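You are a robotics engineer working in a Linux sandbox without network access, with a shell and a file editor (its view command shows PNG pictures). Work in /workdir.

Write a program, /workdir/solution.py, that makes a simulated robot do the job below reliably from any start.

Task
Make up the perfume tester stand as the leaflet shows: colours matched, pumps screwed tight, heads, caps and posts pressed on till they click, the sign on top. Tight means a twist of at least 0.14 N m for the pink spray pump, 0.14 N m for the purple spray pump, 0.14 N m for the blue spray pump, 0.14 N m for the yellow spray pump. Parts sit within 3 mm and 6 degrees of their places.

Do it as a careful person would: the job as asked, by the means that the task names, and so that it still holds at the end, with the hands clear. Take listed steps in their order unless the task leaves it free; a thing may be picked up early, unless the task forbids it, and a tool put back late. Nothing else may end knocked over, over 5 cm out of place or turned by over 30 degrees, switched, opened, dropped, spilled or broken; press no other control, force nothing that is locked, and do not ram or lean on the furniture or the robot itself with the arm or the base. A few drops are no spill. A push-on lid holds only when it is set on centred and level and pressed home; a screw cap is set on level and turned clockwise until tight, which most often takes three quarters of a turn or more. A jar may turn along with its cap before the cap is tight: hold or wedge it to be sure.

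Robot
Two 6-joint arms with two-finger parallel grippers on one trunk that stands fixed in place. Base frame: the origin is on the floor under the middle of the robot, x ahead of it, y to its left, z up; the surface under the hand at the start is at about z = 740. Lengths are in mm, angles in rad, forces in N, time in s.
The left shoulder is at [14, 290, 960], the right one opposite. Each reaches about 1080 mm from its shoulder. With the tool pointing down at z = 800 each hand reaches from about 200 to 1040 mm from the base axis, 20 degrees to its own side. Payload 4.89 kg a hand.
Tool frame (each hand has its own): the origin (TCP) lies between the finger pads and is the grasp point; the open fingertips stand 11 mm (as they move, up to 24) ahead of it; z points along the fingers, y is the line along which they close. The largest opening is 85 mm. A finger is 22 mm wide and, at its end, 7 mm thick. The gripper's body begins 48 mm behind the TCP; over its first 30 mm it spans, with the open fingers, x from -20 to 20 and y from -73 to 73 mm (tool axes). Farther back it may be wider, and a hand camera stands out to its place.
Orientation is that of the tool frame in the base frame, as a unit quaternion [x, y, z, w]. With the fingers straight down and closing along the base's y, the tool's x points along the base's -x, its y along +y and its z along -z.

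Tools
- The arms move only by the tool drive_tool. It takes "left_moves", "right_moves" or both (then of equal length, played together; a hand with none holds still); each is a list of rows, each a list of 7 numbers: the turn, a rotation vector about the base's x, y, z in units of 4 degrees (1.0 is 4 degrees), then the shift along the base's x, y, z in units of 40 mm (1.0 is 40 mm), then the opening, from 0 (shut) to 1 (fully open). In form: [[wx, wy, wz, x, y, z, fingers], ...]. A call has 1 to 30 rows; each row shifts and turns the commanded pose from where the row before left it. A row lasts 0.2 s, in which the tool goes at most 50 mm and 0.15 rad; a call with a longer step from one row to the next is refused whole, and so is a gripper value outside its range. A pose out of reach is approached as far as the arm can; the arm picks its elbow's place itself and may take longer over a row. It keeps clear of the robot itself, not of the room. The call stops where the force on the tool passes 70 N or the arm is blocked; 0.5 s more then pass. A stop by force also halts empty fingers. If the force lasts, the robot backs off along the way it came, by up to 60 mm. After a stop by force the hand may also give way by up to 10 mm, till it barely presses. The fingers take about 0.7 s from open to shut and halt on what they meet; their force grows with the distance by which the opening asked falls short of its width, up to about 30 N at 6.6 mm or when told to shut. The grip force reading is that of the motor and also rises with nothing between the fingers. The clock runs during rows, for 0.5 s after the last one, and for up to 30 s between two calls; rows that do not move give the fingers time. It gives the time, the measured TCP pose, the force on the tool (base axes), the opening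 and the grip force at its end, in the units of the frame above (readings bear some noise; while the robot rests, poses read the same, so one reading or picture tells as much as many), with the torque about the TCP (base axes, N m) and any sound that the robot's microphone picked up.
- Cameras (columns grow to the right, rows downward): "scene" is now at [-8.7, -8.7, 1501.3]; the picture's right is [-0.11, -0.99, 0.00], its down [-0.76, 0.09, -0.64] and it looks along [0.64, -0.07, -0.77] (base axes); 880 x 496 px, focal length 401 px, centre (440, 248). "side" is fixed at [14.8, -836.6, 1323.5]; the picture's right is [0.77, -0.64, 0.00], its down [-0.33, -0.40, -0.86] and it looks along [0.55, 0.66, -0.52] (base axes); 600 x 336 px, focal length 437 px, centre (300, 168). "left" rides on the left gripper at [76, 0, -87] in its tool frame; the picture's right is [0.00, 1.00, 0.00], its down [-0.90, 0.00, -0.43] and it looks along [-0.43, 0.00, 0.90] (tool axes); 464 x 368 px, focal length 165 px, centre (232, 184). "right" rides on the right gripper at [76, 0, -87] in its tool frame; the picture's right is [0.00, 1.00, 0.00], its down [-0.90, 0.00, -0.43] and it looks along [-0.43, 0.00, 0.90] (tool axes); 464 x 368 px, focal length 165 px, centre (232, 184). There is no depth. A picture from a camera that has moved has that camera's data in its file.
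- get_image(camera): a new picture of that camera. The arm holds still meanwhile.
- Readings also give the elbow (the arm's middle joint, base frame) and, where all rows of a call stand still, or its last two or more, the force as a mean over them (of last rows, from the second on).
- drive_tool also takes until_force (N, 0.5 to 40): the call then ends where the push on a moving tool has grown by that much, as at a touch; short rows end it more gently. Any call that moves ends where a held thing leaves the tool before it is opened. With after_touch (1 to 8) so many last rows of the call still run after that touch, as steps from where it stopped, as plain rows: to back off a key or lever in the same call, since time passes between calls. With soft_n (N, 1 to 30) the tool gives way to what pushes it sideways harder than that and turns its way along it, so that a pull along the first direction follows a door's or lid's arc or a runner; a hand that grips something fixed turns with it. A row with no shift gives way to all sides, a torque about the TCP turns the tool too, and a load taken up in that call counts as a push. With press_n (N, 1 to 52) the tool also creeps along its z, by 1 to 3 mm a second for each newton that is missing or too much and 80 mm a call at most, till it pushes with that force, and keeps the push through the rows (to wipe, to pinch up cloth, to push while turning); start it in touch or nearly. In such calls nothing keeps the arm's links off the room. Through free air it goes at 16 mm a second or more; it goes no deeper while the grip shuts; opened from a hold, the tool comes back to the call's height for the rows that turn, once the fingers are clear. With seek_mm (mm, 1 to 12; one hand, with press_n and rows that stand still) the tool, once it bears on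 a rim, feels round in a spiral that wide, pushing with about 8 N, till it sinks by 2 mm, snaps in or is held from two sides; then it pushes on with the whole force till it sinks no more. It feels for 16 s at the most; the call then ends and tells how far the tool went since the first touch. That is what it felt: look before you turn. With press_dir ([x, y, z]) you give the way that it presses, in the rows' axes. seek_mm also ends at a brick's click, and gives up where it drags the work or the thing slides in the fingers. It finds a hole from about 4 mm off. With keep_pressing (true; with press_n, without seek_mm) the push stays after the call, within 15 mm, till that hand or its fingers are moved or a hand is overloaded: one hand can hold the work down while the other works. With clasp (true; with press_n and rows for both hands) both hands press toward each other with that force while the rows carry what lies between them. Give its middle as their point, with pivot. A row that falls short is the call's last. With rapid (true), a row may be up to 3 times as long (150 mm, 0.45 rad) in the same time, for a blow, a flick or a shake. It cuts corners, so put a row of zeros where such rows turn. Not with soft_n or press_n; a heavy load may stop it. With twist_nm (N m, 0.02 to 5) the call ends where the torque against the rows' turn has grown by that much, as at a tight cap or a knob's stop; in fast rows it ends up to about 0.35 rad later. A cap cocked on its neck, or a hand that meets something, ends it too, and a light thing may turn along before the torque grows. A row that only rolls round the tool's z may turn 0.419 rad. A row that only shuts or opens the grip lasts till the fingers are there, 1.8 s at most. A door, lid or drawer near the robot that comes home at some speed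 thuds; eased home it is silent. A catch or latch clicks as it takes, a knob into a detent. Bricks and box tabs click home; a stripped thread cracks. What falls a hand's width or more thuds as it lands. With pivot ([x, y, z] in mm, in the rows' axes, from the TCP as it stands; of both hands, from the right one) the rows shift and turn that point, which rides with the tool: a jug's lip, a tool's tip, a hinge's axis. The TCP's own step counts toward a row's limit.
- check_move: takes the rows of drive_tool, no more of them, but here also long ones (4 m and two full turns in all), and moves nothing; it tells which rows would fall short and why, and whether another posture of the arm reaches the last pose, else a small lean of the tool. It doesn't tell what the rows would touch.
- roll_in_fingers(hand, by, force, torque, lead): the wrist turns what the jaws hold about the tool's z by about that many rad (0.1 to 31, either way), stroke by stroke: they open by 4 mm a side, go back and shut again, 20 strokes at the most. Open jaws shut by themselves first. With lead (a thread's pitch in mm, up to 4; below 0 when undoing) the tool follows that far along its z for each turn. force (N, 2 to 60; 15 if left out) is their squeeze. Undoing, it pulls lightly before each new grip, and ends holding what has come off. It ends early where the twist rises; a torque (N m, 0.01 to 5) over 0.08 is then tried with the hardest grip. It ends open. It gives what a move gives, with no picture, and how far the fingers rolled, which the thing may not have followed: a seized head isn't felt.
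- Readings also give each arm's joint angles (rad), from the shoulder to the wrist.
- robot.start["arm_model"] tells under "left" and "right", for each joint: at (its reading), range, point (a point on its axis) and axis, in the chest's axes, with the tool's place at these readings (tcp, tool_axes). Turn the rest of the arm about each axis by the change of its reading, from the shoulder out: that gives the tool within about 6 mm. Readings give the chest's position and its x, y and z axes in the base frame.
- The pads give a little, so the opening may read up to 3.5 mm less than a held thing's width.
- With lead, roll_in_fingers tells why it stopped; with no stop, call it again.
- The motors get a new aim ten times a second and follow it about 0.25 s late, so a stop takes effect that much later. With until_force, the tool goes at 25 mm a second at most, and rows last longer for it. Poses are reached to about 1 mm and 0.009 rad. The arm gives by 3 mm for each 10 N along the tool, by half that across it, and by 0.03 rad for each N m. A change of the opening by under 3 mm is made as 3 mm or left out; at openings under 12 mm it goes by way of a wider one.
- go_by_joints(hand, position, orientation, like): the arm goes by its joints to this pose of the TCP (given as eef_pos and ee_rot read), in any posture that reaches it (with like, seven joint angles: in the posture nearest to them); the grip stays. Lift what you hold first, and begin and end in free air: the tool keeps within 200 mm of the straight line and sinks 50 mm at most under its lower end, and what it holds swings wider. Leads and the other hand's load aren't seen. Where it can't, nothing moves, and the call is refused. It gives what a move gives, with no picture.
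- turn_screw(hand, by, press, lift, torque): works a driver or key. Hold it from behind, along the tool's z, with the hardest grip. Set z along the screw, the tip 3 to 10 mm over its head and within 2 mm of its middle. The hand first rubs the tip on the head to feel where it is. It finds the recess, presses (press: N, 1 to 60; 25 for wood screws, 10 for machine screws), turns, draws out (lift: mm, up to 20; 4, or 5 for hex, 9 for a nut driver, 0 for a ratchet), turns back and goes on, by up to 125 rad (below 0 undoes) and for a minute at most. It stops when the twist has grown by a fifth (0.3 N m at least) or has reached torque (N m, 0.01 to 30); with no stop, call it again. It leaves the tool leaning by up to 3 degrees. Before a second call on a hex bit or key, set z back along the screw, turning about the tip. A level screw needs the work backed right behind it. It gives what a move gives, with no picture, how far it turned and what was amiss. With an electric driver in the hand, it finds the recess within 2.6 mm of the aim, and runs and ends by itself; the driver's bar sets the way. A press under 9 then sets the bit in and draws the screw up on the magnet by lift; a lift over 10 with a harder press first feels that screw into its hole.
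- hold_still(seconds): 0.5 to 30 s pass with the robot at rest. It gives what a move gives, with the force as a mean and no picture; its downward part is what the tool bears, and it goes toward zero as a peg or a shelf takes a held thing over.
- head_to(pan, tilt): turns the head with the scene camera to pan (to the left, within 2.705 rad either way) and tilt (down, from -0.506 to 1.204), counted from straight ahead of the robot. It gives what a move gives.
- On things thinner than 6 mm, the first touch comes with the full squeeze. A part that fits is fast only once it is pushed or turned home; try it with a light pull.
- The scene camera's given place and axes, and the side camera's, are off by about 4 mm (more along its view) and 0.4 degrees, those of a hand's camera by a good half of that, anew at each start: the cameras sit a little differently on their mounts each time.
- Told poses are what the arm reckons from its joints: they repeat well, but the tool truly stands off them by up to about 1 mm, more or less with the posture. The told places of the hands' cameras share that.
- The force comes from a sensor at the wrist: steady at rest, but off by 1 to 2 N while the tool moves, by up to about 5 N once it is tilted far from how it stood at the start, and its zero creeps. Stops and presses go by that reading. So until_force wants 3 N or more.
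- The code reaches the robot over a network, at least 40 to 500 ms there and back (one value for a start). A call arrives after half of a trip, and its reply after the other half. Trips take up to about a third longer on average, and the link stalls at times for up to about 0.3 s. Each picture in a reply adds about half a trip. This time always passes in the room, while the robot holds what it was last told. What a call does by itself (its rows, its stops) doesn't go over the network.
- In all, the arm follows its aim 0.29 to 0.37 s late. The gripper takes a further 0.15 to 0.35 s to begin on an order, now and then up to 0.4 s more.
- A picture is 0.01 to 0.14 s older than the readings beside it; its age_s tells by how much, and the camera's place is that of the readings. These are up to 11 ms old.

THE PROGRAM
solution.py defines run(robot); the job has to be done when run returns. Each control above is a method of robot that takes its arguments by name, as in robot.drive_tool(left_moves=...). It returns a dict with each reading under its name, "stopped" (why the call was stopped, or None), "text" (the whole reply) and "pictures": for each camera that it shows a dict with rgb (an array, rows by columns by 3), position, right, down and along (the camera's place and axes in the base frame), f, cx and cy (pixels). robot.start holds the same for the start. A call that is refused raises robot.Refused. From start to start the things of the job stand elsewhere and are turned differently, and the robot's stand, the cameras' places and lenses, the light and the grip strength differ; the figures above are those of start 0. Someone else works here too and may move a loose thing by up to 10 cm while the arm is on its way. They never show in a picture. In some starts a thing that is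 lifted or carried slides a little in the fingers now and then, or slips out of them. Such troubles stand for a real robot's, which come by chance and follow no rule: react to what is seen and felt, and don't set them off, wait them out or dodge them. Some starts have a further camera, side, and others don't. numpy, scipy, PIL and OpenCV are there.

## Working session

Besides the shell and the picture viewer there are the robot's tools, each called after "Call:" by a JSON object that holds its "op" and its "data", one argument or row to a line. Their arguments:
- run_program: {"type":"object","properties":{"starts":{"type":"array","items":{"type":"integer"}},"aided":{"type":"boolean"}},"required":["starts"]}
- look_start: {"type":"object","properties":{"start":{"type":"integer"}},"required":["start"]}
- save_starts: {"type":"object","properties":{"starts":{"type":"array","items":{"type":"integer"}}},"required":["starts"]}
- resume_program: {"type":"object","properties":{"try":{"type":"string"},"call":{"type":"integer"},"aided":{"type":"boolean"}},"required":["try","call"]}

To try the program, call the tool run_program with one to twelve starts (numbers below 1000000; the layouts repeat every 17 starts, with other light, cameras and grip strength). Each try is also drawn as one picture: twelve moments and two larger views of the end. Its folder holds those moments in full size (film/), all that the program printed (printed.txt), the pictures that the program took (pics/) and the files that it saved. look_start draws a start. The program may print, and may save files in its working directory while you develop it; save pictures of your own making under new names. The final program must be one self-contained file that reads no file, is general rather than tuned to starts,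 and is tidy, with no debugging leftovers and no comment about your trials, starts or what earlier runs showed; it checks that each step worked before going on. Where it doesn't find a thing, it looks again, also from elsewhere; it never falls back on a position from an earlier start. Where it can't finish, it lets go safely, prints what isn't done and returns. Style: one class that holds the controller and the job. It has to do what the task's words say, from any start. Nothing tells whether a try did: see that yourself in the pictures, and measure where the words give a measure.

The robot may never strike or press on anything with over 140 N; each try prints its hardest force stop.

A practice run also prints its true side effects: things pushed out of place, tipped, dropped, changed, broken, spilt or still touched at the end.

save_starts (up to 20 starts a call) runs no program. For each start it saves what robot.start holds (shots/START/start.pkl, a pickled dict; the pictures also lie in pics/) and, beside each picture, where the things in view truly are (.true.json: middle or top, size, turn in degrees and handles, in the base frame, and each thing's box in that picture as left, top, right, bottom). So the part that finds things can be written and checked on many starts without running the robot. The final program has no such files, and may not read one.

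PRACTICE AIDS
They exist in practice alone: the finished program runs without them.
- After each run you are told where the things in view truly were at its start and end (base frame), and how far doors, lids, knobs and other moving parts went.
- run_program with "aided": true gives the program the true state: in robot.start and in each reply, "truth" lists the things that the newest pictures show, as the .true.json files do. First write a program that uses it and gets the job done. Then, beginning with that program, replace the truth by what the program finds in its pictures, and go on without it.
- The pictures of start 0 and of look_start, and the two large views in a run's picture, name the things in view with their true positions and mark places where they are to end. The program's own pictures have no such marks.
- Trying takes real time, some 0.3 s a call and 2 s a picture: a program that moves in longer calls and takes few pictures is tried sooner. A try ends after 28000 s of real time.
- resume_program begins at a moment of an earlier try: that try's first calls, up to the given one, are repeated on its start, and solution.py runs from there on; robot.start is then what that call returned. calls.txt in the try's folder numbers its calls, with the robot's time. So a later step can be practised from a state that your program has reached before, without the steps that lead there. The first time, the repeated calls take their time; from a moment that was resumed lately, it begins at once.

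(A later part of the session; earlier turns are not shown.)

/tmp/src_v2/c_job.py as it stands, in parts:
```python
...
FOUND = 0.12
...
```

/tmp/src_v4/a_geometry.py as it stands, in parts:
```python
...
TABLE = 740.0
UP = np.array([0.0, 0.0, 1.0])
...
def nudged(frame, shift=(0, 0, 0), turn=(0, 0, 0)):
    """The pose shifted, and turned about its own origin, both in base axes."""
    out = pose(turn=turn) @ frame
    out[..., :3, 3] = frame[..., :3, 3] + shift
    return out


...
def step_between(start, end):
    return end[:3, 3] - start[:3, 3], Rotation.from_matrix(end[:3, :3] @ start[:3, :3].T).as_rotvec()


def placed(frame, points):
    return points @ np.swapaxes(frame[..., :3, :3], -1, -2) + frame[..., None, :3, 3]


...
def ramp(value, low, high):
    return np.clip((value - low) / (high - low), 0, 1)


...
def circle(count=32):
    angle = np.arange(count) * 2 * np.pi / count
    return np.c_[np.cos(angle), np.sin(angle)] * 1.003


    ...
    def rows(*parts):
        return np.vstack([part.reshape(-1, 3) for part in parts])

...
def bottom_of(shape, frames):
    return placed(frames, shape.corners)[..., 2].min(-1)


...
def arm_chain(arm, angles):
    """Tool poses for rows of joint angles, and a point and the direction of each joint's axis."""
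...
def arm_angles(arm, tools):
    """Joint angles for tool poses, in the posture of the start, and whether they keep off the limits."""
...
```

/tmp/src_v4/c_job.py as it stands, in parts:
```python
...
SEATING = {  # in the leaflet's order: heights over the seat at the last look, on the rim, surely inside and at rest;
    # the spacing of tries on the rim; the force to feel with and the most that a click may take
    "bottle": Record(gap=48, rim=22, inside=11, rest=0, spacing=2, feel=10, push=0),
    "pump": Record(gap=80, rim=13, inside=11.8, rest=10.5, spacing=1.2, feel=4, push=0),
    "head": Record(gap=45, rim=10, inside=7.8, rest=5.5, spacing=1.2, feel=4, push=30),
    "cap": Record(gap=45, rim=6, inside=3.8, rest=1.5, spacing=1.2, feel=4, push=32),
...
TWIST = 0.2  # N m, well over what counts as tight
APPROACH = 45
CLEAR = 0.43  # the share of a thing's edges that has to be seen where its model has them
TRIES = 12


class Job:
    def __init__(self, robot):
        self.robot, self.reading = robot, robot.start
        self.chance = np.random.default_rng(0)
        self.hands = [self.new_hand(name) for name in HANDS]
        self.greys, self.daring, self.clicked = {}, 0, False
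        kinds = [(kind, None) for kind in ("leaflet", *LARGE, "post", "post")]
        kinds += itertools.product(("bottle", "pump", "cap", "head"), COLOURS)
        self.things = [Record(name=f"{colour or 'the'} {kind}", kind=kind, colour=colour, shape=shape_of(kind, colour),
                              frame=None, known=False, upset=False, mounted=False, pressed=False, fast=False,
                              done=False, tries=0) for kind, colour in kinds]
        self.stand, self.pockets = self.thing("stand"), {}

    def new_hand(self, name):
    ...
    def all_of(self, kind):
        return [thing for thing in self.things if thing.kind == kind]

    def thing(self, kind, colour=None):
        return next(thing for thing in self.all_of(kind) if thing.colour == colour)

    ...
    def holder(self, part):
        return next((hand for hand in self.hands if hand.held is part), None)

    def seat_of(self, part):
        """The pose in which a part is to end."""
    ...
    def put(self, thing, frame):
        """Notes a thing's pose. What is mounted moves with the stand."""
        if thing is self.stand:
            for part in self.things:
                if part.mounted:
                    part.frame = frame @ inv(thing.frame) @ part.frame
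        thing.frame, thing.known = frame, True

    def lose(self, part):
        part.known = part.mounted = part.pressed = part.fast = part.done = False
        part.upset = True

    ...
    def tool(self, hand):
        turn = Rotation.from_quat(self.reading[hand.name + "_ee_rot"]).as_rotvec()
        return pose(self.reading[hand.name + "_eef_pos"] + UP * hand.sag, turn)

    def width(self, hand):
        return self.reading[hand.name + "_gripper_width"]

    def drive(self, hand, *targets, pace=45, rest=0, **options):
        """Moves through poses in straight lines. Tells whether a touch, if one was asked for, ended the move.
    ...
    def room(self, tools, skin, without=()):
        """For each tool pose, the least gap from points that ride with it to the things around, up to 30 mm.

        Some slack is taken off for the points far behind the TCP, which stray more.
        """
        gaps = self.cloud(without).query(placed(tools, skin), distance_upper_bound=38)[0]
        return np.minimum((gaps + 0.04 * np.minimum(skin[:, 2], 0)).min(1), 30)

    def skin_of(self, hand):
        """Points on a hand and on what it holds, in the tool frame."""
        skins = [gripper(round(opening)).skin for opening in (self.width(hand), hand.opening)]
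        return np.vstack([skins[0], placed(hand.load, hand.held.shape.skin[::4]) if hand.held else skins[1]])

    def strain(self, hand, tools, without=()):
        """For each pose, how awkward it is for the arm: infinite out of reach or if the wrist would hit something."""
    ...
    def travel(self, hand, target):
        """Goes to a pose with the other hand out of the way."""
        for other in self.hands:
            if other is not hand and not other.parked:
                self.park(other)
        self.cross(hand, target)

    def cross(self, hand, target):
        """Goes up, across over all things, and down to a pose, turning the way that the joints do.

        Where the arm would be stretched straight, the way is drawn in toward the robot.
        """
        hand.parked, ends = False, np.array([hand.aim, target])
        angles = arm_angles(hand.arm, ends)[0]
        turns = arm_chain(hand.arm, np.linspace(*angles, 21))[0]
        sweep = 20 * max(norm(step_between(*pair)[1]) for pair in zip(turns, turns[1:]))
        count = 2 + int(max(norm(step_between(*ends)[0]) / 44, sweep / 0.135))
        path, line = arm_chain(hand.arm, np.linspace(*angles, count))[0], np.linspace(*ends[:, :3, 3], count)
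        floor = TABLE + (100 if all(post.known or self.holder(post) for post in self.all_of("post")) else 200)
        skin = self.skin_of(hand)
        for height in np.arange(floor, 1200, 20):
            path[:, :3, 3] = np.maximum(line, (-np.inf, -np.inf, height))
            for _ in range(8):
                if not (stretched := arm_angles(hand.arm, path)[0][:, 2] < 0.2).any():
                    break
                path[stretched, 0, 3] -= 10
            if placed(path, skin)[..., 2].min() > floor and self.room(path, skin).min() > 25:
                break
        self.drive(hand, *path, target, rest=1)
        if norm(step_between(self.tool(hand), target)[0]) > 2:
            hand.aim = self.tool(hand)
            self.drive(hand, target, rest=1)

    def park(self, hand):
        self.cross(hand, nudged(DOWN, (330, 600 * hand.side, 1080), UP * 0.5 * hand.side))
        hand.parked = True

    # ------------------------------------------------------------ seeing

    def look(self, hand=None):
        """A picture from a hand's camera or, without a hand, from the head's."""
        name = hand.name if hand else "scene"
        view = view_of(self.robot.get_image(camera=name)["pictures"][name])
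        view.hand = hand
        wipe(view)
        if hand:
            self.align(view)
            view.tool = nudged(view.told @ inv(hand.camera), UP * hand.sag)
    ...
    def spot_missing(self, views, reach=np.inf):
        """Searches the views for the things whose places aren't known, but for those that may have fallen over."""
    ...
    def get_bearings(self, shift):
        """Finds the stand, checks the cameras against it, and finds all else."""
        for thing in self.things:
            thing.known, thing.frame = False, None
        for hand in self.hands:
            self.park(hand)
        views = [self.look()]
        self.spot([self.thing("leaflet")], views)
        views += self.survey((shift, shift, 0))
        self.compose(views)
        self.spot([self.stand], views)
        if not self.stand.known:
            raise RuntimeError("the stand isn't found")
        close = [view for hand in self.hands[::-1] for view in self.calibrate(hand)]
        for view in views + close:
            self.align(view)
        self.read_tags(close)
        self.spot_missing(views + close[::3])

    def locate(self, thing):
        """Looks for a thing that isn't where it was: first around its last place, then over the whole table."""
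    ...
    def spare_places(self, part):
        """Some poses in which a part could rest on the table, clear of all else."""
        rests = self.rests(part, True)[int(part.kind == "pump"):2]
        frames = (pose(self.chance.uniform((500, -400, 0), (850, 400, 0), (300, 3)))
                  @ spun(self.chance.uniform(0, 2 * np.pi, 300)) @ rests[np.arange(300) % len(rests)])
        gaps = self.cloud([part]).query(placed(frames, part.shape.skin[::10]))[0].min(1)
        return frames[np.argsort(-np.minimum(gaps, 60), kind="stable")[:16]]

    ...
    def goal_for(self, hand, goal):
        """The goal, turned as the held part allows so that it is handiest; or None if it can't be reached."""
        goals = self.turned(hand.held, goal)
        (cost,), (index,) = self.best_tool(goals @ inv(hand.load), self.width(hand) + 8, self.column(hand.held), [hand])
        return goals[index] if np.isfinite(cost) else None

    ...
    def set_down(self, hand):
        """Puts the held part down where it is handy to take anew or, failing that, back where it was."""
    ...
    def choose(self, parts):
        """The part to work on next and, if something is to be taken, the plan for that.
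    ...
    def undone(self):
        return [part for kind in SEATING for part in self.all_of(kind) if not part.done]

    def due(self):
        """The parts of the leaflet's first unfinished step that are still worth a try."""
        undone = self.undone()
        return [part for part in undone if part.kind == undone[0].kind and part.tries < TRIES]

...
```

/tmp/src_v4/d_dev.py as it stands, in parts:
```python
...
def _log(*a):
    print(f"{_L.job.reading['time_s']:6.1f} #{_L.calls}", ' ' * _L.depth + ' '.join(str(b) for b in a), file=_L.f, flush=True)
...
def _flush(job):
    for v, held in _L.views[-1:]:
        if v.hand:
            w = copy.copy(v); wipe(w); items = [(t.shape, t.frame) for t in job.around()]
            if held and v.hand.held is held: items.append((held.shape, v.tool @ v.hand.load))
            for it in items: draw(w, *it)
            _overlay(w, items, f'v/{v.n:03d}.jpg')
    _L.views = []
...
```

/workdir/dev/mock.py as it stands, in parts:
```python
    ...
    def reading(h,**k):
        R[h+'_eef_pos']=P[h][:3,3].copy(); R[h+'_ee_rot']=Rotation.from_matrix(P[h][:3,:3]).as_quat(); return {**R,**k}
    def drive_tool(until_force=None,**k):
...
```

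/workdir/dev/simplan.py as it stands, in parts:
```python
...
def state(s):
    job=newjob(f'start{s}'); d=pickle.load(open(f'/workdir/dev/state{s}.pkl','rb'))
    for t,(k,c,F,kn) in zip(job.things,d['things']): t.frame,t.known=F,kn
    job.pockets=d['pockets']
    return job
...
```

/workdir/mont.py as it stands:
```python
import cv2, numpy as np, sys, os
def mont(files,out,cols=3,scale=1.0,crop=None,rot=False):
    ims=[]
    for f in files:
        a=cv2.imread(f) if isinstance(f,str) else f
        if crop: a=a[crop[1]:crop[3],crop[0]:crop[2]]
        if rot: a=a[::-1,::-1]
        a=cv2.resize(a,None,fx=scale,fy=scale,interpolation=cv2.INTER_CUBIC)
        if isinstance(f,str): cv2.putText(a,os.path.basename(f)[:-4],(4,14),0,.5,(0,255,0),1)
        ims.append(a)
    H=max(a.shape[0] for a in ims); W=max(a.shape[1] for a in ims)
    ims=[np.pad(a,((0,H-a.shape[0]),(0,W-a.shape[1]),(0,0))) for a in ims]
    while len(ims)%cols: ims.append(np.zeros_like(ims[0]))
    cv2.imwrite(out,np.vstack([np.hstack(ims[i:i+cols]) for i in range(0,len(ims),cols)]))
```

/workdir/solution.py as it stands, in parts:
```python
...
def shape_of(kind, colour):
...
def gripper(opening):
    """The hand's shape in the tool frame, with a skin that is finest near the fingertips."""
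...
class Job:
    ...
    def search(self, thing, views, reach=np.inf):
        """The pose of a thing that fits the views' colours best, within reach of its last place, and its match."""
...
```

View /workdir/runs/019_start113/film.png

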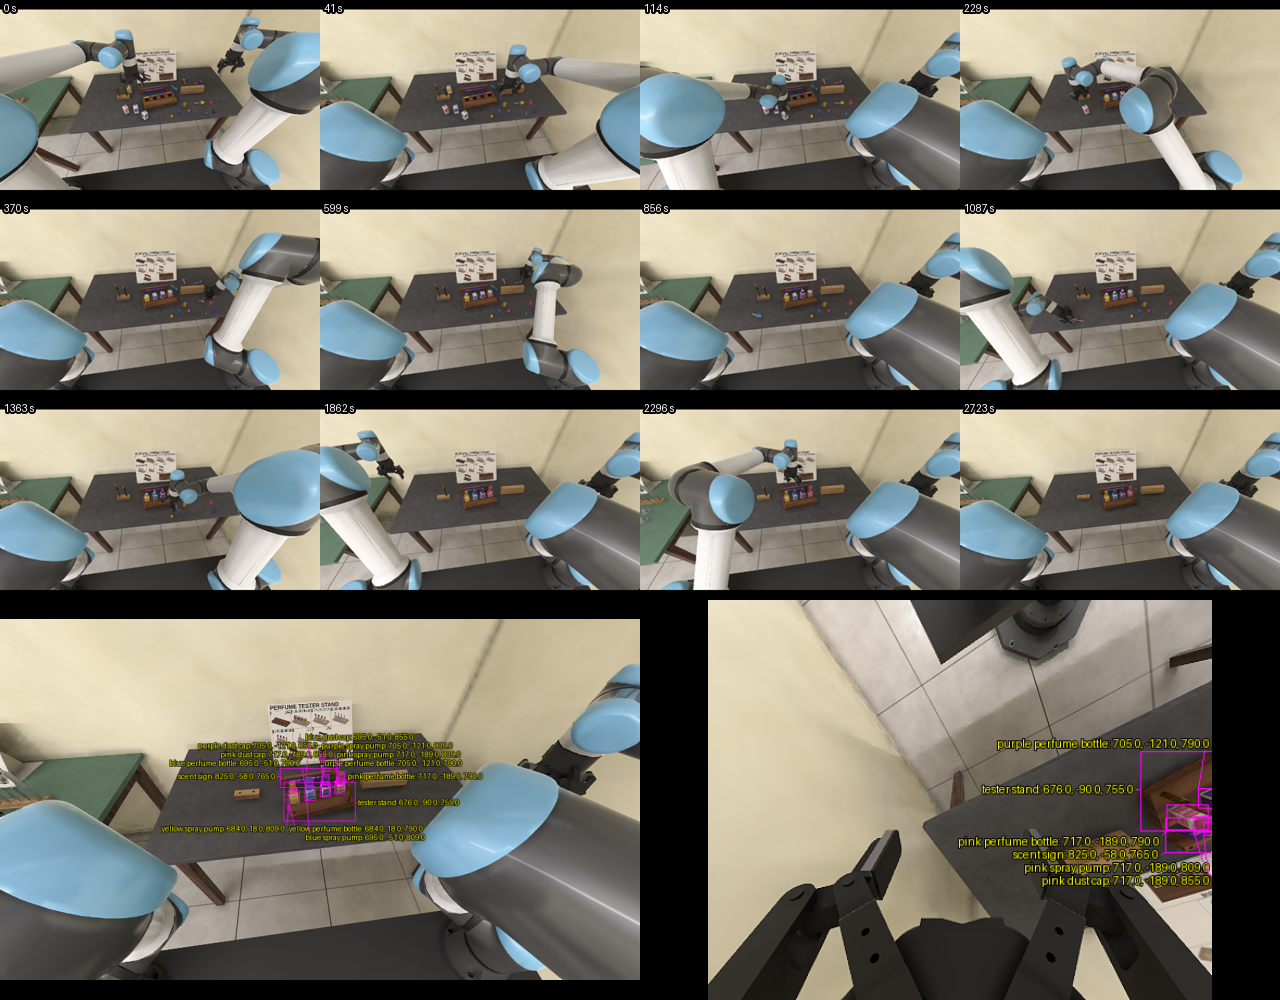

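```bash
cd /workdir; cat dev/simplan.py; sed -n 1,80p dev/chk.py; cat build.py; python - <<'E'
import solution as S
print(len(S.gripper(36).skin), {k:len(S.shape_of(k,'pink').skin) for k in S.SEATING})
E
grep -h "best_fit" runs/01[4-7]*/log.txt | grep -v stand | awk '{print}' | python -c "
import sys,re
n=0
for l in sys.stdin:
    m=re.search(r'd\[\s*(\S+)\s+(\S+)\s+(\S+?)\s*\]',l)
    if m and '],' not in l and ',v' not in l and float(m[3])<-4: print(l[:150].rstrip()); n+=1
    if n>30: break
"
```

```text
import sys; sys.path[:0]=['/workdir/dev']
from replay import *
def state(s):
    job=newjob(f'start{s}'); d=pickle.load(open(f'/workdir/dev/state{s}.pkl','rb'))
    for t,(k,c,F,kn) in zip(job.things,d['things']): t.frame,t.known=F,kn
    job.pockets=d['pockets']
    return job
def lean(p): T=p.hold.tool; return round(np.degrees(np.arctan2(-T[0,2],-T[2,2])))
def sim(s):
    job=state(s); out={}; t0=time.process_time()
    for t in job.undone():
        if not t.known: t.done=True; out.setdefault('unk',[]).append(t.name)
    job.travel=lambda h,T:None; job.look=lambda h:None; job.measure_load=lambda *a,**k:True; job.drive=lambda *a,**k:False
    while parts:=job.due():
        job.daring=min(p.tries for p in parts)/2
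        part,plan=job.choose(parts); o=out.setdefault(part.kind[:2],[]); part.tries+=1
        if not plan: o.append(f'NONE({part.name}{part.frame[:2,3].round()})'); part.done=True; continue
        h=plan.hand; h.held=plan.part; h.load=inv(plan.hold.tool); h.origin=plan.grasp@h.load; plan.part.known=False; h.opening=0
        for k in job.hands: k.parked=k is not h
        job.reading[h.name+'_gripper_width']=plan.hold.width-.9
        seat=job.goal_for(h,job.seat_of(part)) if plan.direct else None
        tag='' if seat is not None else 'R' if plan.part is part else f'M({plan.part.name})'
        o.append(f"{tag}{h.name[0]}{plan.cost:.0f}/{lean(plan)}"+('T' if plan.hold.width<5 else '')+(f'~{np.degrees(np.arcsin(plan.grasp[2,1])):.0f}' if abs(plan.grasp[2,1])>.1 else ''))
        if seat is None: job.set_down(h); o[-1]+='' if norm(plan.part.frame-h.origin)>1 else 'BACK'
        else: h.held=None; part.frame,part.mounted,part.known,part.done=job.seat_of(part),True,True,True
    return s,' | '.join(k+': '+' '.join(o) for k,o in out.items()),f'{time.process_time()-t0:.0f}s'
if __name__=='__main__':
    import multiprocessing as mp
    with mp.Pool(2) as p:
        for r in p.imap(sim,[int(a) for a in sys.argv[1:]] or range(13)): print(*r,flush=True)
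import sys; sys.path[:0]=['/workdir/dev']
from held import *
def setup(job,d):
    for t,(k,c,F,kn,m) in zip(job.things,d['things']): t.frame,t.known,t.mounted=F,kn,m
    for h in job.hands: h.held=None
    if d['hand']: job.reading[d['hand']+'_gripper_width']=d['width']
def go(run):
    job=newjob(run); out=[]; job.pockets=pickle.load(open(f"/workdir/dev/state{run.split('start')[1]}.pkl",'rb'))['pockets']
    def view(n):
        d=raw(run,n); setup(job,d); h=next(h for h in job.hands if h.name==d['hand'])
        h.sag=(d['frame']-d['told'])[2,3]*0; h.twist=inv(d['told'])@d['frame']
        return mk(job,d),d,h
    log=open(f'/workdir/runs/{run}/log.txt').read()
    for g in grasps(run):
        v,d,h=view(g[0]); part=job.things[d['held']]; h.held=part; h.load=d['load']; part.frame=h.origin=d['tool']@h.load
        fits=[]; bf=job.best_fit
        job.best_fit=lambda *a:(fits.append((bf(*a),a[2][0][0])) or fits[-1][0])
        job.measure_load(h,v,False)
        for n in g[1:3]:
            v,d,h=view(n); h.held=part; part.frame=d['tool']@h.load
            try: job.measure_load(h,v)
            except RuntimeError: pass
        job.best_fit=bf
        out.append(('held',part.kind,run[9:],g[0],[round(f.support,2) for f,_ in fits],[round(norm((f.frame-F)[:3,3]),1) for f,F in fits]))
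    for m in re.finditer(r'look (\d+)\n(?:(?!.*look ).*\n){0,5}?.* (inspect|sight_seat) (\w+) (\w+)',log):
        v,d,h=view(int(m[1])); part=job.thing(m[4],m[3]) if m[3]!='the' else None
        if part is None:
            if d['held']: continue
            part=min(job.all_of(m[4]),key=lambda t:norm((t.frame-d['tool'])[:2,3]))
        if d['held']: h.held=job.things[d['held']]
        job.compose([v],[job.stand]); ss=job.measure(job.stand,[v],(1.5,1.5,0,0,0,.005))
        kinds={"pump": ["bottle"], "head": ["pump"], "cap": ["pump", "head"]}.get(part.kind, []); below=[job.thing(k,part.colour) for k in kinds]; seat=job.seat_of(part)
        job.compose([v],below); ch,bs=fit_body([v],below,(.6,.6,0,0,0,0),pose(seat[:3,3]))
        if d['held']: out.append(('seat',part.kind,run[9:],int(m[1]),round(ss,2),round(bs,2))); continue
        fits=[]; bf=job.best_fit; job.best_fit=lambda *a:(fits.append(bf(*a)) or fits[-1]); job.fit_on_seat(part,[v],ch@seat); job.best_fit=bf; f=fits[0]
        out.append(('insp',part.kind,run[9:],int(m[1]),round(ss,2),round(bs,2),round(f.support,2),round(f.merit,2),round((f.frame-seat)[2,3],1)))
    return out
if __name__=='__main__':
    import multiprocessing as mp
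    with mp.Pool(2) as p: R=sum(p.map(go,RUNS[1:]),[])
    pickle.dump(R,open('/tmp/chk.pkl','wb'))
    for k in SEATING:
        H=[r for r in R if r[:2]==('held',k)]; print(k,'held n',len(H),'sup pct',np.percentile(sum([r[4] for r in H],[]),[0,5,25,50]))
        for r in H:
            if min(r[4])<.5 or max(r[5])>1.5: print('    ',r[2:])
        S=[r for r in R if r[:2]==('seat',k)]
        if S: print('  seat stand',np.percentile([r[4] for r in S],[0,5,50]),'below',np.percentile([r[5] for r in S],[0,5,10,50]),[r[2:] for r in S if 0<r[5]<.35][:8])
        I=[r for r in R if r[:2]==('insp',k)]; print('  insp n',len(I),'stand',np.percentile([r[4] for r in I],[0,5,50]),'below',np.percentile([r[5] for r in I],[0,5,50]),'sup',np.percentile([r[6] for r in I],[0,5,25,50]),'h',np.percentile([r[8] for r in I],[0,5,25,50,75,95,100]))
        for r in I:
            if min(r[6:8])<.52: print('    ',r[2:])
import sys
parts=[open('/workdir/src/a_geometry.py').read()]
for f in ('b_sight','c_job'): parts.append(open(f'/workdir/src/{f}.py').read().split('\n',1)[1])
if 'final' not in sys.argv:
    parts.append(open('/workdir/src/d_dev.py').read())
    for a in sys.argv[1:]: parts.append(open(a).read())
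open('/workdir/solution.py','w').write('\n\n'.join(parts))
1494 {'bottle': 3143, 'pump': 1294, 'head': 343, 'cap': 830, 'post': 1781, 'sign': 7252}
 962.1 #319   best_fit purple pump [v94] sup 0.48 col 0.19 d[ 0.44  0.05 -6.07] r[ 0.01 -0.02  0.04]
1264.0 #465   best_fit blue cap [v123] sup 0.39 col 0.35 d[ -0.2   -0.18 -28.11] r[-0.02  0.03  0.  ]
 138.3 #58   best_fit pink bottle [v23] sup 0.58 col 0.48 d[ -0.37  -0.02 -37.75] r[ 0.02  0.1  -0.  ]
 526.5 #239   best_fit yellow bottle [v37] sup 0.80 col 0.34 d[-0.07  0.05 -6.02] r[ 0.03 -0.02  0.  ]
 138.2 #59   best_fit blue bottle [v24] sup 0.77 col 0.38 d[ 0.03  0.13 -4.98] r[0.   0.06 0.  ]
 172.7 #84   best_fit purple bottle [v32] sup 0.82 col 0.42 d[ 0.05  0.13 -4.04] r[ 0.12 -0.   -0.01]
```

```bash
cd /workdir; python - <<'E'
import re
p='src/c_job.py'; s=open(p).read()
a=s.index('    def cross(self, hand, target):'); b=s.index('    def park(self, hand):')
s=s[:a]+'''    def cross(self, hand, target):
        """Goes over all things to a pose, turning the way that the joints do. A load is carried gently."""
        hand.parked, ends, pace = False, np.array([hand.aim, target]), CARRY if hand.held else 45
        angles = arm_angles(hand.arm, ends)[0]
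        turns = arm_chain(hand.arm, np.linspace(*angles, 21))[0]
        sweep = 20 * max(norm(step_between(*pair)[1]) for pair in zip(turns, turns[1:]))
        count = 2 + int(max(norm(step_between(*ends)[0]) / (pace - 1), sweep / 0.135))
        line = arm_chain(hand.arm, np.linspace(*angles, count))[0]
        line[:, :3, 3] = np.linspace(*ends[:, :3, 3], count)
        way = hand.held and self.low_way(hand, line) or self.high_way(hand, line)
        self.drive(hand, *way, target, pace=pace, rest=1)
        if norm(step_between(self.tool(hand), target)[0]) > 2:
            hand.aim = self.tool(hand)
            self.drive(hand, target, rest=1)

    def high_way(self, hand, line):
        """A line of poses raised over all things, and drawn in where the arm would be stretched straight."""
        floor = TABLE + (100 if all(post.known or self.holder(post) for post in self.all_of("post")) else 200)
        way, skin = line.copy(), self.skin_of(hand)
        for height in np.arange(floor, 1200, 20):
            way[:, :3, 3] = np.maximum(line[:, :3, 3], (-np.inf, -np.inf, height))
            for _ in range(8):
                if not (stretched := arm_angles(hand.arm, way)[0][:, 2] < 0.2).any():
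                    break
                way[stretched, 0, 3] -= 10
            if placed(way, skin)[..., 2].min() > floor and self.room(way, skin).min() > MARGIN:
                break
        return list(way)

    def low_way(self, hand, line):
        """A line of poses, bent and raised so that the load keeps low and off the table's edges; or None.

        What falls from high up bounces and rolls far.
        """
        share, steps = np.linspace(0, 1, len(line))[:, None], np.arange(len(line))
        bends = np.array(list(itertools.product(*[range(-120, 121, 40)] * 2, [0])))
        ways = nudged(np.tile(line, (len(bends), 1, 1, 1)), bends[:, None] * 4 * share * (1 - share))
        points = placed(ways, self.skin_of(hand)[::2])
        least = ways[..., 2, 3] + (self.skyline(points) + MARGIN - points[..., 2]).max(2)
        least[:, [0, -1]] = np.maximum(least[:, [0, -1]], line[[0, -1], 2, 3])
        ways[..., 2, 3] = (least[:, None] - 1.5 * CARRY * np.maximum(abs(steps - steps[:, None]) - 1, 0)).max(2)
        track = placed(ways @ hand.load, hand.held.shape.middle)[:, :, 0]
        risk = (track[..., 2] - TABLE) * (1 + ramp(self.inland(track), 60, -60) * 4)
        costs = (risk[:, 1:] * (norm(np.diff(track, axis=1), axis=2) + 5)).sum(1)
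        return next((list(way) for way in ways[np.argsort(costs)[:12]]
                     if np.isfinite(self.strain(hand, way)).all()), None)

'''+s[b:]
s=s.replace('''    def skin_of(self, hand):''','''    def skyline(self, points):
        """The height of what stands near each of some points. A thing that is lost may stand anywhere."""
        def cells(places):
            return tuple(np.moveaxis(np.clip(places[..., :2] / 5 + (0, 200), 0, 399).astype(int), -1, 0))

        lost = [thing.shape for thing in self.things[1:] if not (thing.known or self.holder(thing))]
        tops = np.full((400, 400), TABLE + max((np.ptp(shape.corners[:, 2]) for shape in lost), default=0))
        cloud = self.cloud().data
        np.maximum.at(tops, cells(cloud), cloud[:, 2])
        return cv2.dilate(tops, cv2.getStructuringElement(cv2.MORPH_ELLIPSE, (MARGIN // 5 * 2 + 1,) * 2))[cells(points)]

    def inland(self, points):
        """How far points lie within the part of the table on which the things were found."""
        return -(points[..., :2] @ self.border[:, :2].T + self.border[:, 2]).max(-1)

    def skin_of(self, hand):''')
s=s.replace('''APPROACH = 45
''','''APPROACH = 45
MARGIN = 25  # from other things while crossing the table
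CARRY = 22  # a row's length with a load
''')
s=s.replace('''        self.stand, self.pockets = self.thing("stand"), {}
''','''        self.stand, self.pockets, self.border = self.thing("stand"), {}, None
''')
s=s.replace('''        self.spot_missing(views + close[::3])
''','''        self.spot_missing(views + close[::3])
        self.border = ConvexHull(self.cloud().data[1:, :2]).equations
''')
open(p,'w').write(s)
E
python build.py; cat dev/replay.py | head -60; ls dev/state*
```

```text
import sys,pickle,re,time,glob,os; sys.path[:0]=['/workdir','/workdir/src','/workdir/dev']
from data import *
from c_job import *
import c_job
def raw(run,n): return pickle.load(open(f'/workdir/runs/{run}/v/{n:03d}.pkl','rb'))
def mk(job,d):
    rgb=cv2.imdecode(d['png'],1); hand=next((h for h in job.hands if h.name==d['hand']),None)
    v=Record(rgb=rgb,size=np.array(rgb.shape[1::-1]),told=d['told'],frame=d['told'],focal=d['focal'],centre=d['centre'],hand_depth=np.full(rgb.shape[:2],np.inf,'f4'),hand=hand,tool=d['tool'],d=Record(**d))
    wipe(v)
    if hand:
        job.align(v); draw(v,gripper(round(d['width'])),d['tool']); v.hand_depth=v.depth
    g=table_colour(v); G=job.greys.setdefault(d['hand'] or 'scene',[])
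    if g is not None: G.append(g)
    sort_colours(v,np.median(G,0) if G else np.full(3,90.))
    return v
def newjob(run):
    s=int(run.split('start')[1]); f=f'/workdir/shots/{s}/start.pkl'
    return Job(Record(start=pickle.load(open(f if os.path.exists(f) else '/workdir/shots/0/start.pkl','rb')),Refused=KeyError))
def groups(run):
    G=[[]]
    for l in open(f'/workdir/runs/{run}/log.txt'):
        m=re.search(r'look (\d+)',l)
        if m: G[-1].append(int(m[1]))
        elif re.search('search the (leaflet|stand)| calibrate ',l) and G[-1]:
            G.append([])
            if len(G)==5: break
    return G[:4]
def bearings(run,stop=False):
    job=newjob(run); G=groups(run); job.views=[]
    def nxt(*a):
        V=[mk(job,raw(run,n)) for n in G.pop(0)]; job.views+=V; return V
    job.park=lambda h:None; job.look=lambda h=None:nxt()[0]; job.survey=nxt; job.sweep=nxt
    if stop: job.spot_missing=lambda views,*a:setattr(job,'used',views)
    job.get_bearings(); return job
def truth_of(views):
    T={}
    for v in views:
        for t in v.d.truth or []:
            if key_of(t['name']): T.setdefault(key_of(t['name']),true_pose(t))
    return T
def report(job):
    T=truth_of(job.views); bad=[]; E=[]
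    for t in job.things:
        if t.frame is None or not t.known: bad.append(t.name+' none'); continue
        if t.kind=='post':
            if abs(t.frame[2,3]-765.5)>2: bad.append(f'post {t.frame[:3,3].round()}')
        F=T.get((t.kind,t.colour))
        if F is None: continue
        e=norm(F[:3,3]-t.frame[:3,3]); a=np.degrees(np.arccos(np.clip(F[:3,2]@t.frame[:3,2],-1,1))); E.append(e)
        if t.kind=='bottle': a=abs((np.degrees(np.arctan2(*(F[:3,:3].T@t.frame[:3,0])[1::-1]))+45)%90-45)
        if e>5 or a>10: bad.append(f'{t.name} {e:.0f}mm {a:.0f}d')
    return f'med {np.median(E):.1f} n={len(E)}',bad
RUNS=['008_start0']+[f'010_start{s}' for s in range(1,13)]
def one(run):
    t=time.process_time(); job=bearings(run); return run,*report(job),f'{time.process_time()-t:.0f}s'
if __name__=='__main__':
    import multiprocessing as mp
    with mp.Pool(2) as p:
        for r in p.imap(one,sys.argv[1:] or RUNS): print(*r,flush=True)
dev/state0.pkl
dev/state1.pkl
dev/state10.pkl
dev/state11.pkl
dev/state12.pkl
dev/state13.pkl
dev/state14.pkl
dev/state15.pkl
dev/state16.pkl
dev/state2.pkl
dev/state3.pkl
dev/state4.pkl
dev/state5.pkl
dev/state6.pkl
dev/state7.pkl
dev/state8.pkl
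dev/state9.pkl
```

```bash
cd /workdir; export OMP_NUM_THREADS=1 OPENBLAS_NUM_THREADS=1; cat > dev/simway.py <<'E'
import sys; sys.path[:0]=['/workdir/dev']
from simplan import *
def sim(s):
    job=state(s); out={}; t0=time.process_time(); R=[]
    job.border=ConvexHull(job.cloud().data[1:,:2]).equations
    im=np.full((420,750,3),255,np.uint8); px=lambda p:tuple(int(u) for u in ((750-p[1])/2,(1120-p[0])/2))
    C=job.cloud().data[1:]
    for p in C[::3]: cv2.circle(im,px(p),0,(170,170,170),-1)
    cv2.polylines(im,[np.array([px(p) for p in C[ConvexHull(C[:,:2]).vertices]])],True,(0,0,0))
    for t in job.undone():
        if not t.known: t.done=True
    job.look=lambda h:None; job.measure_load=lambda *a,**k:True; job.park=lambda h:None
    job.tool=lambda h:h.aim
    def drive(h,*T,**k):
        if len(T)>2:
            P=[h.aim]+list(T); F=[]
            for A,B in zip(P,P[1:]):
                d,w=step_between(A,B); n=int(np.ceil(max(norm(d)/k['pace'],norm(w)/.14,1e-3))); F+=[nudged(A,d*u,w*u) for u in np.arange(1,n+1)/n]
            F=np.array(F); pts=placed(F@h.load,h.held.shape.corners); low=pts[...,2].min(1)-TABLE; mid=placed(F@h.load,h.held.shape.middle)[:,0]
            R.append((h.held.kind,job.isLow,len(F),np.median(low),(low<60).mean(),job.room(F[3:-3],job.skin_of(h)).min() if len(F)>6 else 30,job.cpu,job.inland(mid).min()))
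            for a,b,l in zip(mid,mid[1:],low): cv2.line(im,px(a),px(b),(0,160,0) if l<45 else (0,180,255) if l<85 else (0,0,255),1+(not job.isLow))
        if T: h.aim=T[-1]
        return False
    job.drive=drive; lw=job.low_way
    def low(h,l):
        t=time.process_time(); r=lw(h,l); job.cpu=time.process_time()-t; job.isLow=r is not None; return r
    job.low_way=low
    while parts:=job.due():
        job.daring=min(p.tries for p in parts)/2
        part,plan=job.choose(parts); part.tries+=1
        if not plan: part.done=True; continue
        h=plan.hand; h.held=plan.part; h.load=inv(plan.hold.tool); h.origin=plan.grasp@h.load; plan.part.known=False; h.opening=0; h.aim=nudged(plan.grasp,UP*30)
        for k in job.hands: k.parked=k is not h
        job.reading[h.name+'_gripper_width']=plan.hold.width-.9
        seat=job.goal_for(h,job.seat_of(part)) if plan.direct else None
        if seat is None: job.set_down(h)
        else:
            job.travel(h,nudged(seat,UP*(SEATING[part.kind].gap+10))@inv(h.load))
            h.held=None; part.frame,part.mounted,part.known,part.done=job.seat_of(part),True,True,True
    cv2.putText(im,str(s),(5,20),0,.6,(0,0,0)); cv2.imwrite(f'/tmp/way{s}.png',im)
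    return s,R
if __name__=='__main__':
    import multiprocessing as mp
    A=[]
    with mp.Pool(2) as p:
        for s,R in p.imap(sim,[int(a) for a in sys.argv[1:]] or range(17)): A+=R; print(s,len(R),'high:',[r[0] for r in R if not r[1]],flush=True)
    for k in SEATING:
        B=np.array([r[1:] for r in A if r[0]==k],float); print(k,len(B),'low %.2f rows %.0f medlow %.0f share<60 %.2f'%tuple(B[:,:4].mean(0)),'room min %.1f cpu max %.1f inland min %.0f'%(B[:,4].min(),B[:,5].max(),B[:,6].min()))
E
time python dev/simway.py; python - <<'E'
from mont import mont
mont([f'/tmp/way{s}.png' for s in (0,2,8,11,14,16)],'view/a.png',2)
E
```

```text
0 19 high: []
1 19 high: []
2 23 high: []
3 21 high: []
4 19 high: []
5 19 high: []
6 20 high: []
7 22 high: []
8 20 high: []
9 19 high: []
10 20 high: ['pump']
11 22 high: []
12 19 high: []
13 20 high: []
14 19 high: []
15 21 high: []
16 21 high: []
bottle 68 low 1.00 rows 27 medlow 54 share<60 0.71 room min 23.0 cpu max 0.1 inland min 13
pump 88 low 0.99 rows 33 medlow 62 share<60 0.53 room min 22.6 cpu max 0.2 inland min -66
head 68 low 1.00 rows 29 medlow 71 share<60 0.47 room min 22.5 cpu max 0.1 inland min 8
cap 68 low 1.00 rows 29 medlow 67 share<60 0.46 room min 24.5 cpu max 0.1 inland min 13
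post 34 low 1.00 rows 29 medlow 52 share<60 0.73 room min 25.0 cpu max 0.1 inland min 23
sign 17 low 1.00 rows 24 medlow 131 share<60 0.27 room min 25.0 cpu max 0.1 inland min 50
real	8m48.022s
user	16m29.666s
sys	0m3.493s
```

View /workdir/view/a.png

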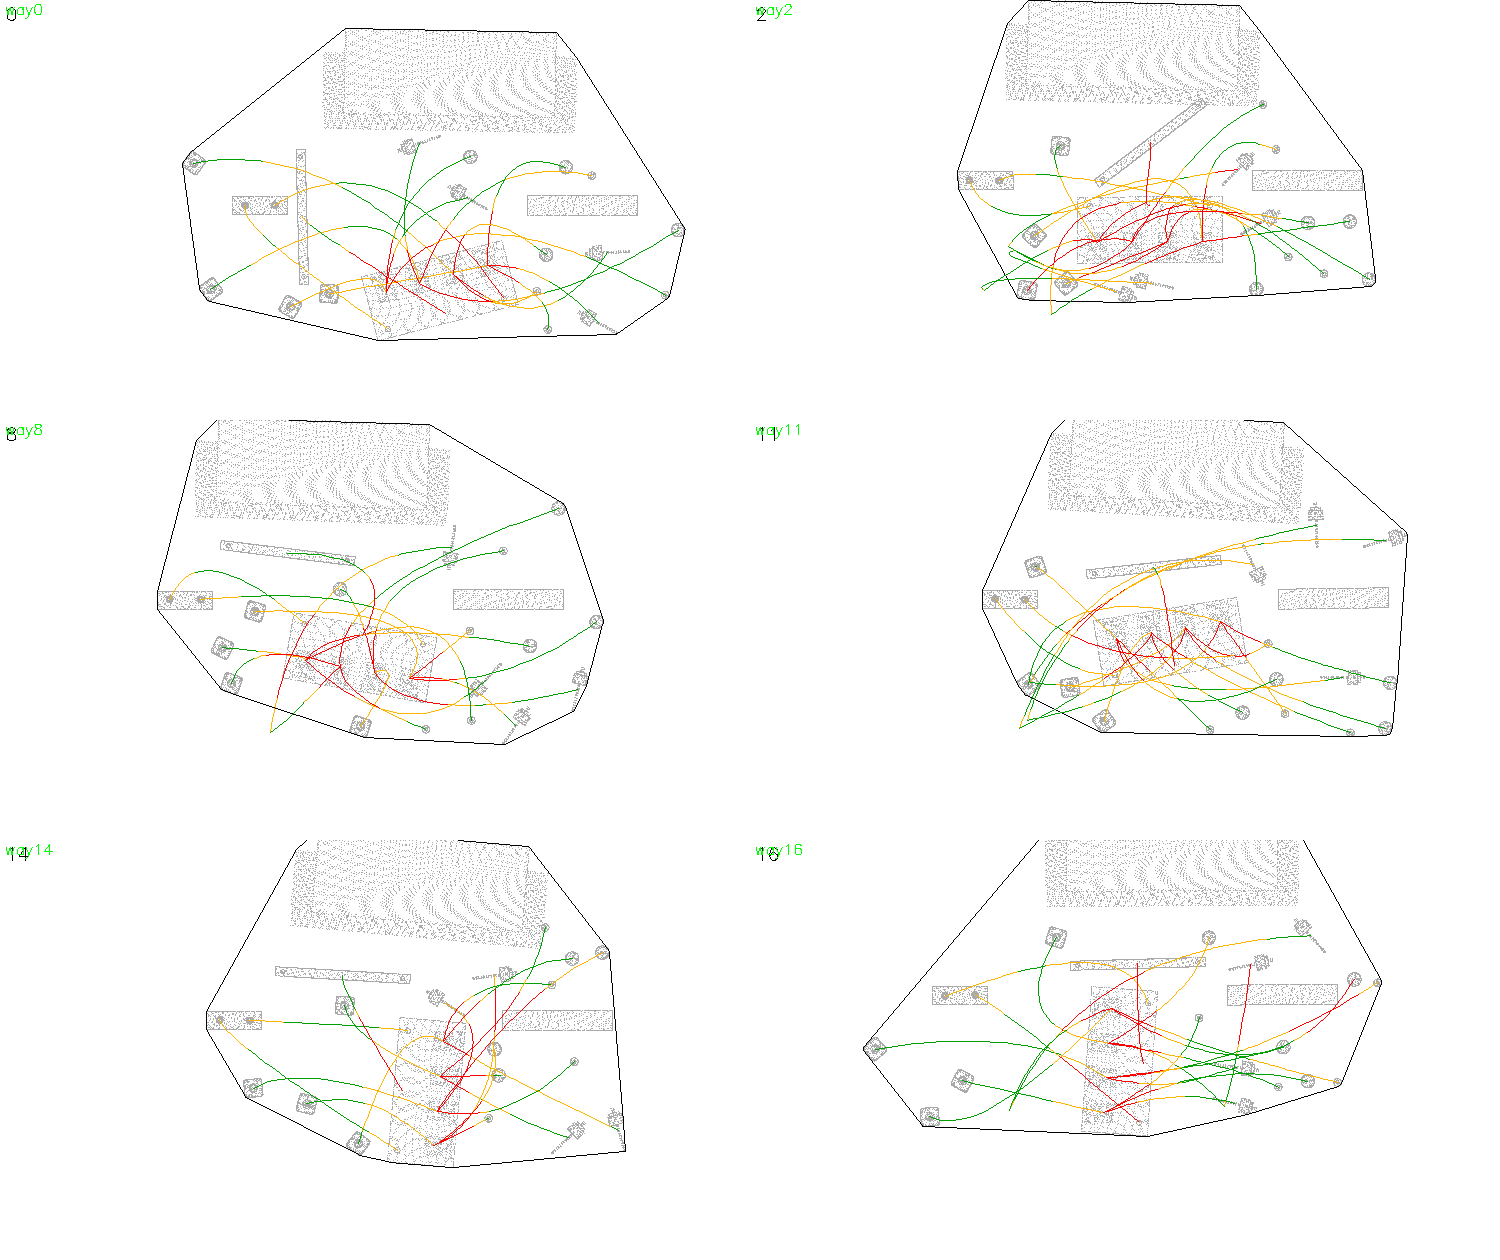

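```bash
cd /workdir; python - <<'E'
p='src/c_job.py'; s=open(p).read()
old='''        gaps = self.cloud([part]).query(placed(frames, part.shape.skin[::10]))[0].min(1)
'''
new='''        points = placed(frames, part.shape.skin[::10])
        gaps = np.minimum(self.cloud([part]).query(points)[0], self.inland(points) + 50).min(1)
'''
assert old in s; s=s.replace(old,new).replace('could rest on the table, clear of all else."""','could rest on the table, clear of all else and of the edges."""')
open(p,'w').write(s)
p='dev/simplan.py'; s=open(p).read()
s=s.replace("    job.pockets=d['pockets']\n","    job.pockets=d['pockets']; job.border=ConvexHull(job.cloud().data[1:,:2]).equations\n"); open(p,'w').write(s)
E
cat > dev/inject.py <<'E'
_rng = np.random.default_rng()
_cross0, _drive3, _locate0 = Job.cross, Job.drive, Job.locate
_D = open('drops.txt', 'w')
def _note(*a):
    _log('DROP', *a); print(*a, file=_D, flush=True)
def _cross(self, hand, target):
    global CARRY
    CARRY = int(_rng.choice([11, 22]))
    return _cross0(self, hand, target)
def _drive4(self, hand, *T, **k):
    part = hand.held
    if not (part and len(T) > 3 and not getattr(part, 'dropped', 0)):
        return _drive3(self, hand, *T, **k)
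    part.dropped = 1; _flush(self)
    P, F = [hand.aim] + list(T), [hand.aim]
    for A, B in zip(P, P[1:]):
        d, w = step_between(A, B); n = int(np.ceil(max(norm(d) / k['pace'], norm(w) / .14, 1e-3))); F += [nudged(A, d * u, w * u) for u in np.arange(1, n + 1) / n]
    at = int(_rng.integers(1, len(F) - 1)); F = F[:at + 4]; rows = []; wide = min(1, (self.width(hand) + 14) / 85)
    for i, (A, B) in enumerate(zip(F, F[1:])):
        d, w = step_between(A, B); rows.append(np.r_[np.degrees(w) / 4, d / 40, wide * (i >= at)].tolist())
    while rows:
        n = len(rows) % 30 or 30
        self.reading = self.robot.drive_tool(**{hand.name + '_moves': rows[:n]}); rows = rows[n:]
    G = F[min(at + 1, len(F) - 1)] @ hand.load; part.fell = placed(G, part.shape.middle)[0]
    part.note = f"{part.name} pace {k['pace']} at {at} {part.fell.round()} low {bottom_of(part.shape, G) - TABLE:.0f} inland {self.inland(part.fell):.0f} up {G[2,2]:.2f}"
    hand.aim = self.tool(hand); self.put(part, hand.aim @ hand.load); self.lose(part); hand.held = None; hand.opening = round(wide * 85)
    raise RuntimeError('let go on purpose')
def _locate(self, thing):
    note = thing.__dict__.pop('note', None)
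    try: _locate0(self, thing)
    except RuntimeError as e:
        _note(note or thing.name, 'NOT FOUND', e); thing.misses = getattr(thing, 'misses', 0) + 1
        if "isn't found" in str(e):
            order = list(SEATING)
            for t in self.undone():
                if t is thing or (t.colour and t.colour == thing.colour) or (thing.kind == 'post' and t.kind == 'sign'): t.done = True
            self.gone = getattr(self, 'gone', []) + [thing]
        raise
    if note:
        m = placed(thing.frame, thing.shape.middle)[0]
        _note(note, '->', m.round(), 'moved', round(norm((m - thing.fell)[:2])), 'z', thing.frame[:3, 2].round(2), 'mounted' * thing.mounted)
_holder0 = Job.holder
Job.holder = lambda self, part: _holder0(self, part) or any(part is t for t in getattr(self, 'gone', []))
Job.cross, Job.drive, Job.locate = _cross, _drive4, _locate
E
python build.py dev/inject.py; cat dev/mock.py | head -70
```

```text
import sys; sys.path[:0]=['/workdir/dev']
from simplan import *
import traceback, io, contextlib
def test(seed):
    rng=np.random.default_rng(seed); s=seed%13; job=state(s); job.get_bearings=lambda shift:None
    d=raw('010_start1',30); rgb=cv2.imdecode(d['png'],1); R=dict(job.reading); R.update(text='',stopped=None)
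    P={h.name:job.tool(h) for h in job.hands}; bad=[.03,.15,.3][seed%3]
    def reading(h,**k):
        R[h+'_eef_pos']=P[h][:3,3].copy(); R[h+'_ee_rot']=Rotation.from_matrix(P[h][:3,:3]).as_quat(); return {**R,**k}
    def drive_tool(until_force=None,**k):
        (key,rows),=k.items(); h=key[:-6]; assert 0<len(rows)<=30; hand=job.hands[h=='right']; stop=None
        for r in rows:
            assert norm(r[3:6])*40<=50 and np.radians(norm(r[:3])*4)<=.15 and 0<=r[6]<=1,r
            P[h]=nudged(P[h],np.array(r[3:6])*40,np.radians(np.array(r[:3])*4))
            if until_force and rng.random()<(.15 if not r[6] and abs(r[5])<.04 else bad/12): stop='as was asked'; break
        w=R[h+'_gripper_width']
        R[h+'_gripper_width']=r[6]*85 if r[6] else (0 if rng.random()<bad/10 else w if hand.held else 28.5 if w==42 else max(w-9,0))
        return reading(h,stopped=stop,text='snap'*(rng.random()<.3))
    def get_image(camera):
        F=P[camera]@job.hands[camera=='right'].camera
        return dict(pictures={camera:dict(rgb=rgb,position=F[:3,3],right=F[:3,0],down=F[:3,1],along=F[:3,2],f=165,cx=232,cy=184)})
    job.robot=Record(drive_tool=drive_tool,get_image=get_image,Refused=KeyError,roll_in_fingers=lambda hand,**k:reading(hand,stopped='torque asked' if rng.random()<.5 else None))
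    fb=c_job.__dict__.setdefault('_fb',c_job.fit_body); mt=c_job.__dict__.setdefault('_mt',c_job.matcher); st=Record(ok=True)
    lk=job.look
    def look(h=None): st.ok=rng.random()>bad/2; return lk(h)
    job.look=look
    def fit(v,t,sp,p):
        if rng.random()<.02: fb(v,t,sp,p)
        return np.eye(4),(.8 if st.ok else rng.uniform(0,.5))*bool(t)
    def match(v,shape,drawn=False):
        def f(F):
            return rng.uniform(.4,.8,len(F)) if st.ok else rng.uniform(-.7,.2,len(F)),np.ones(len(F))*.5
        if rng.random()<.02: mt(v,shape,drawn)(np.eye(4)[None])
        return f
    c_job.fit_body,c_job.matcher=fit,match; c_job.climb=lambda m,sh,F,c,st_:(F[0],m(F)[0][0])
    out=io.StringIO()
    try:
        with contextlib.redirect_stdout(out): job.run()
    except Exception: return seed,traceback.format_exc()[-900:]
    L=out.getvalue().strip().split('\n'); return seed,len(L),sorted({l.split(': ')[-1] for l in L[:-1]}),L[-1][:60]
if __name__=='__main__':
    import multiprocessing as mp
    with mp.Pool(2) as p:
        for r in p.imap_unordered(test,range(int(sys.argv[1]),int(sys.argv[2]))): print(*r,flush=True)
```

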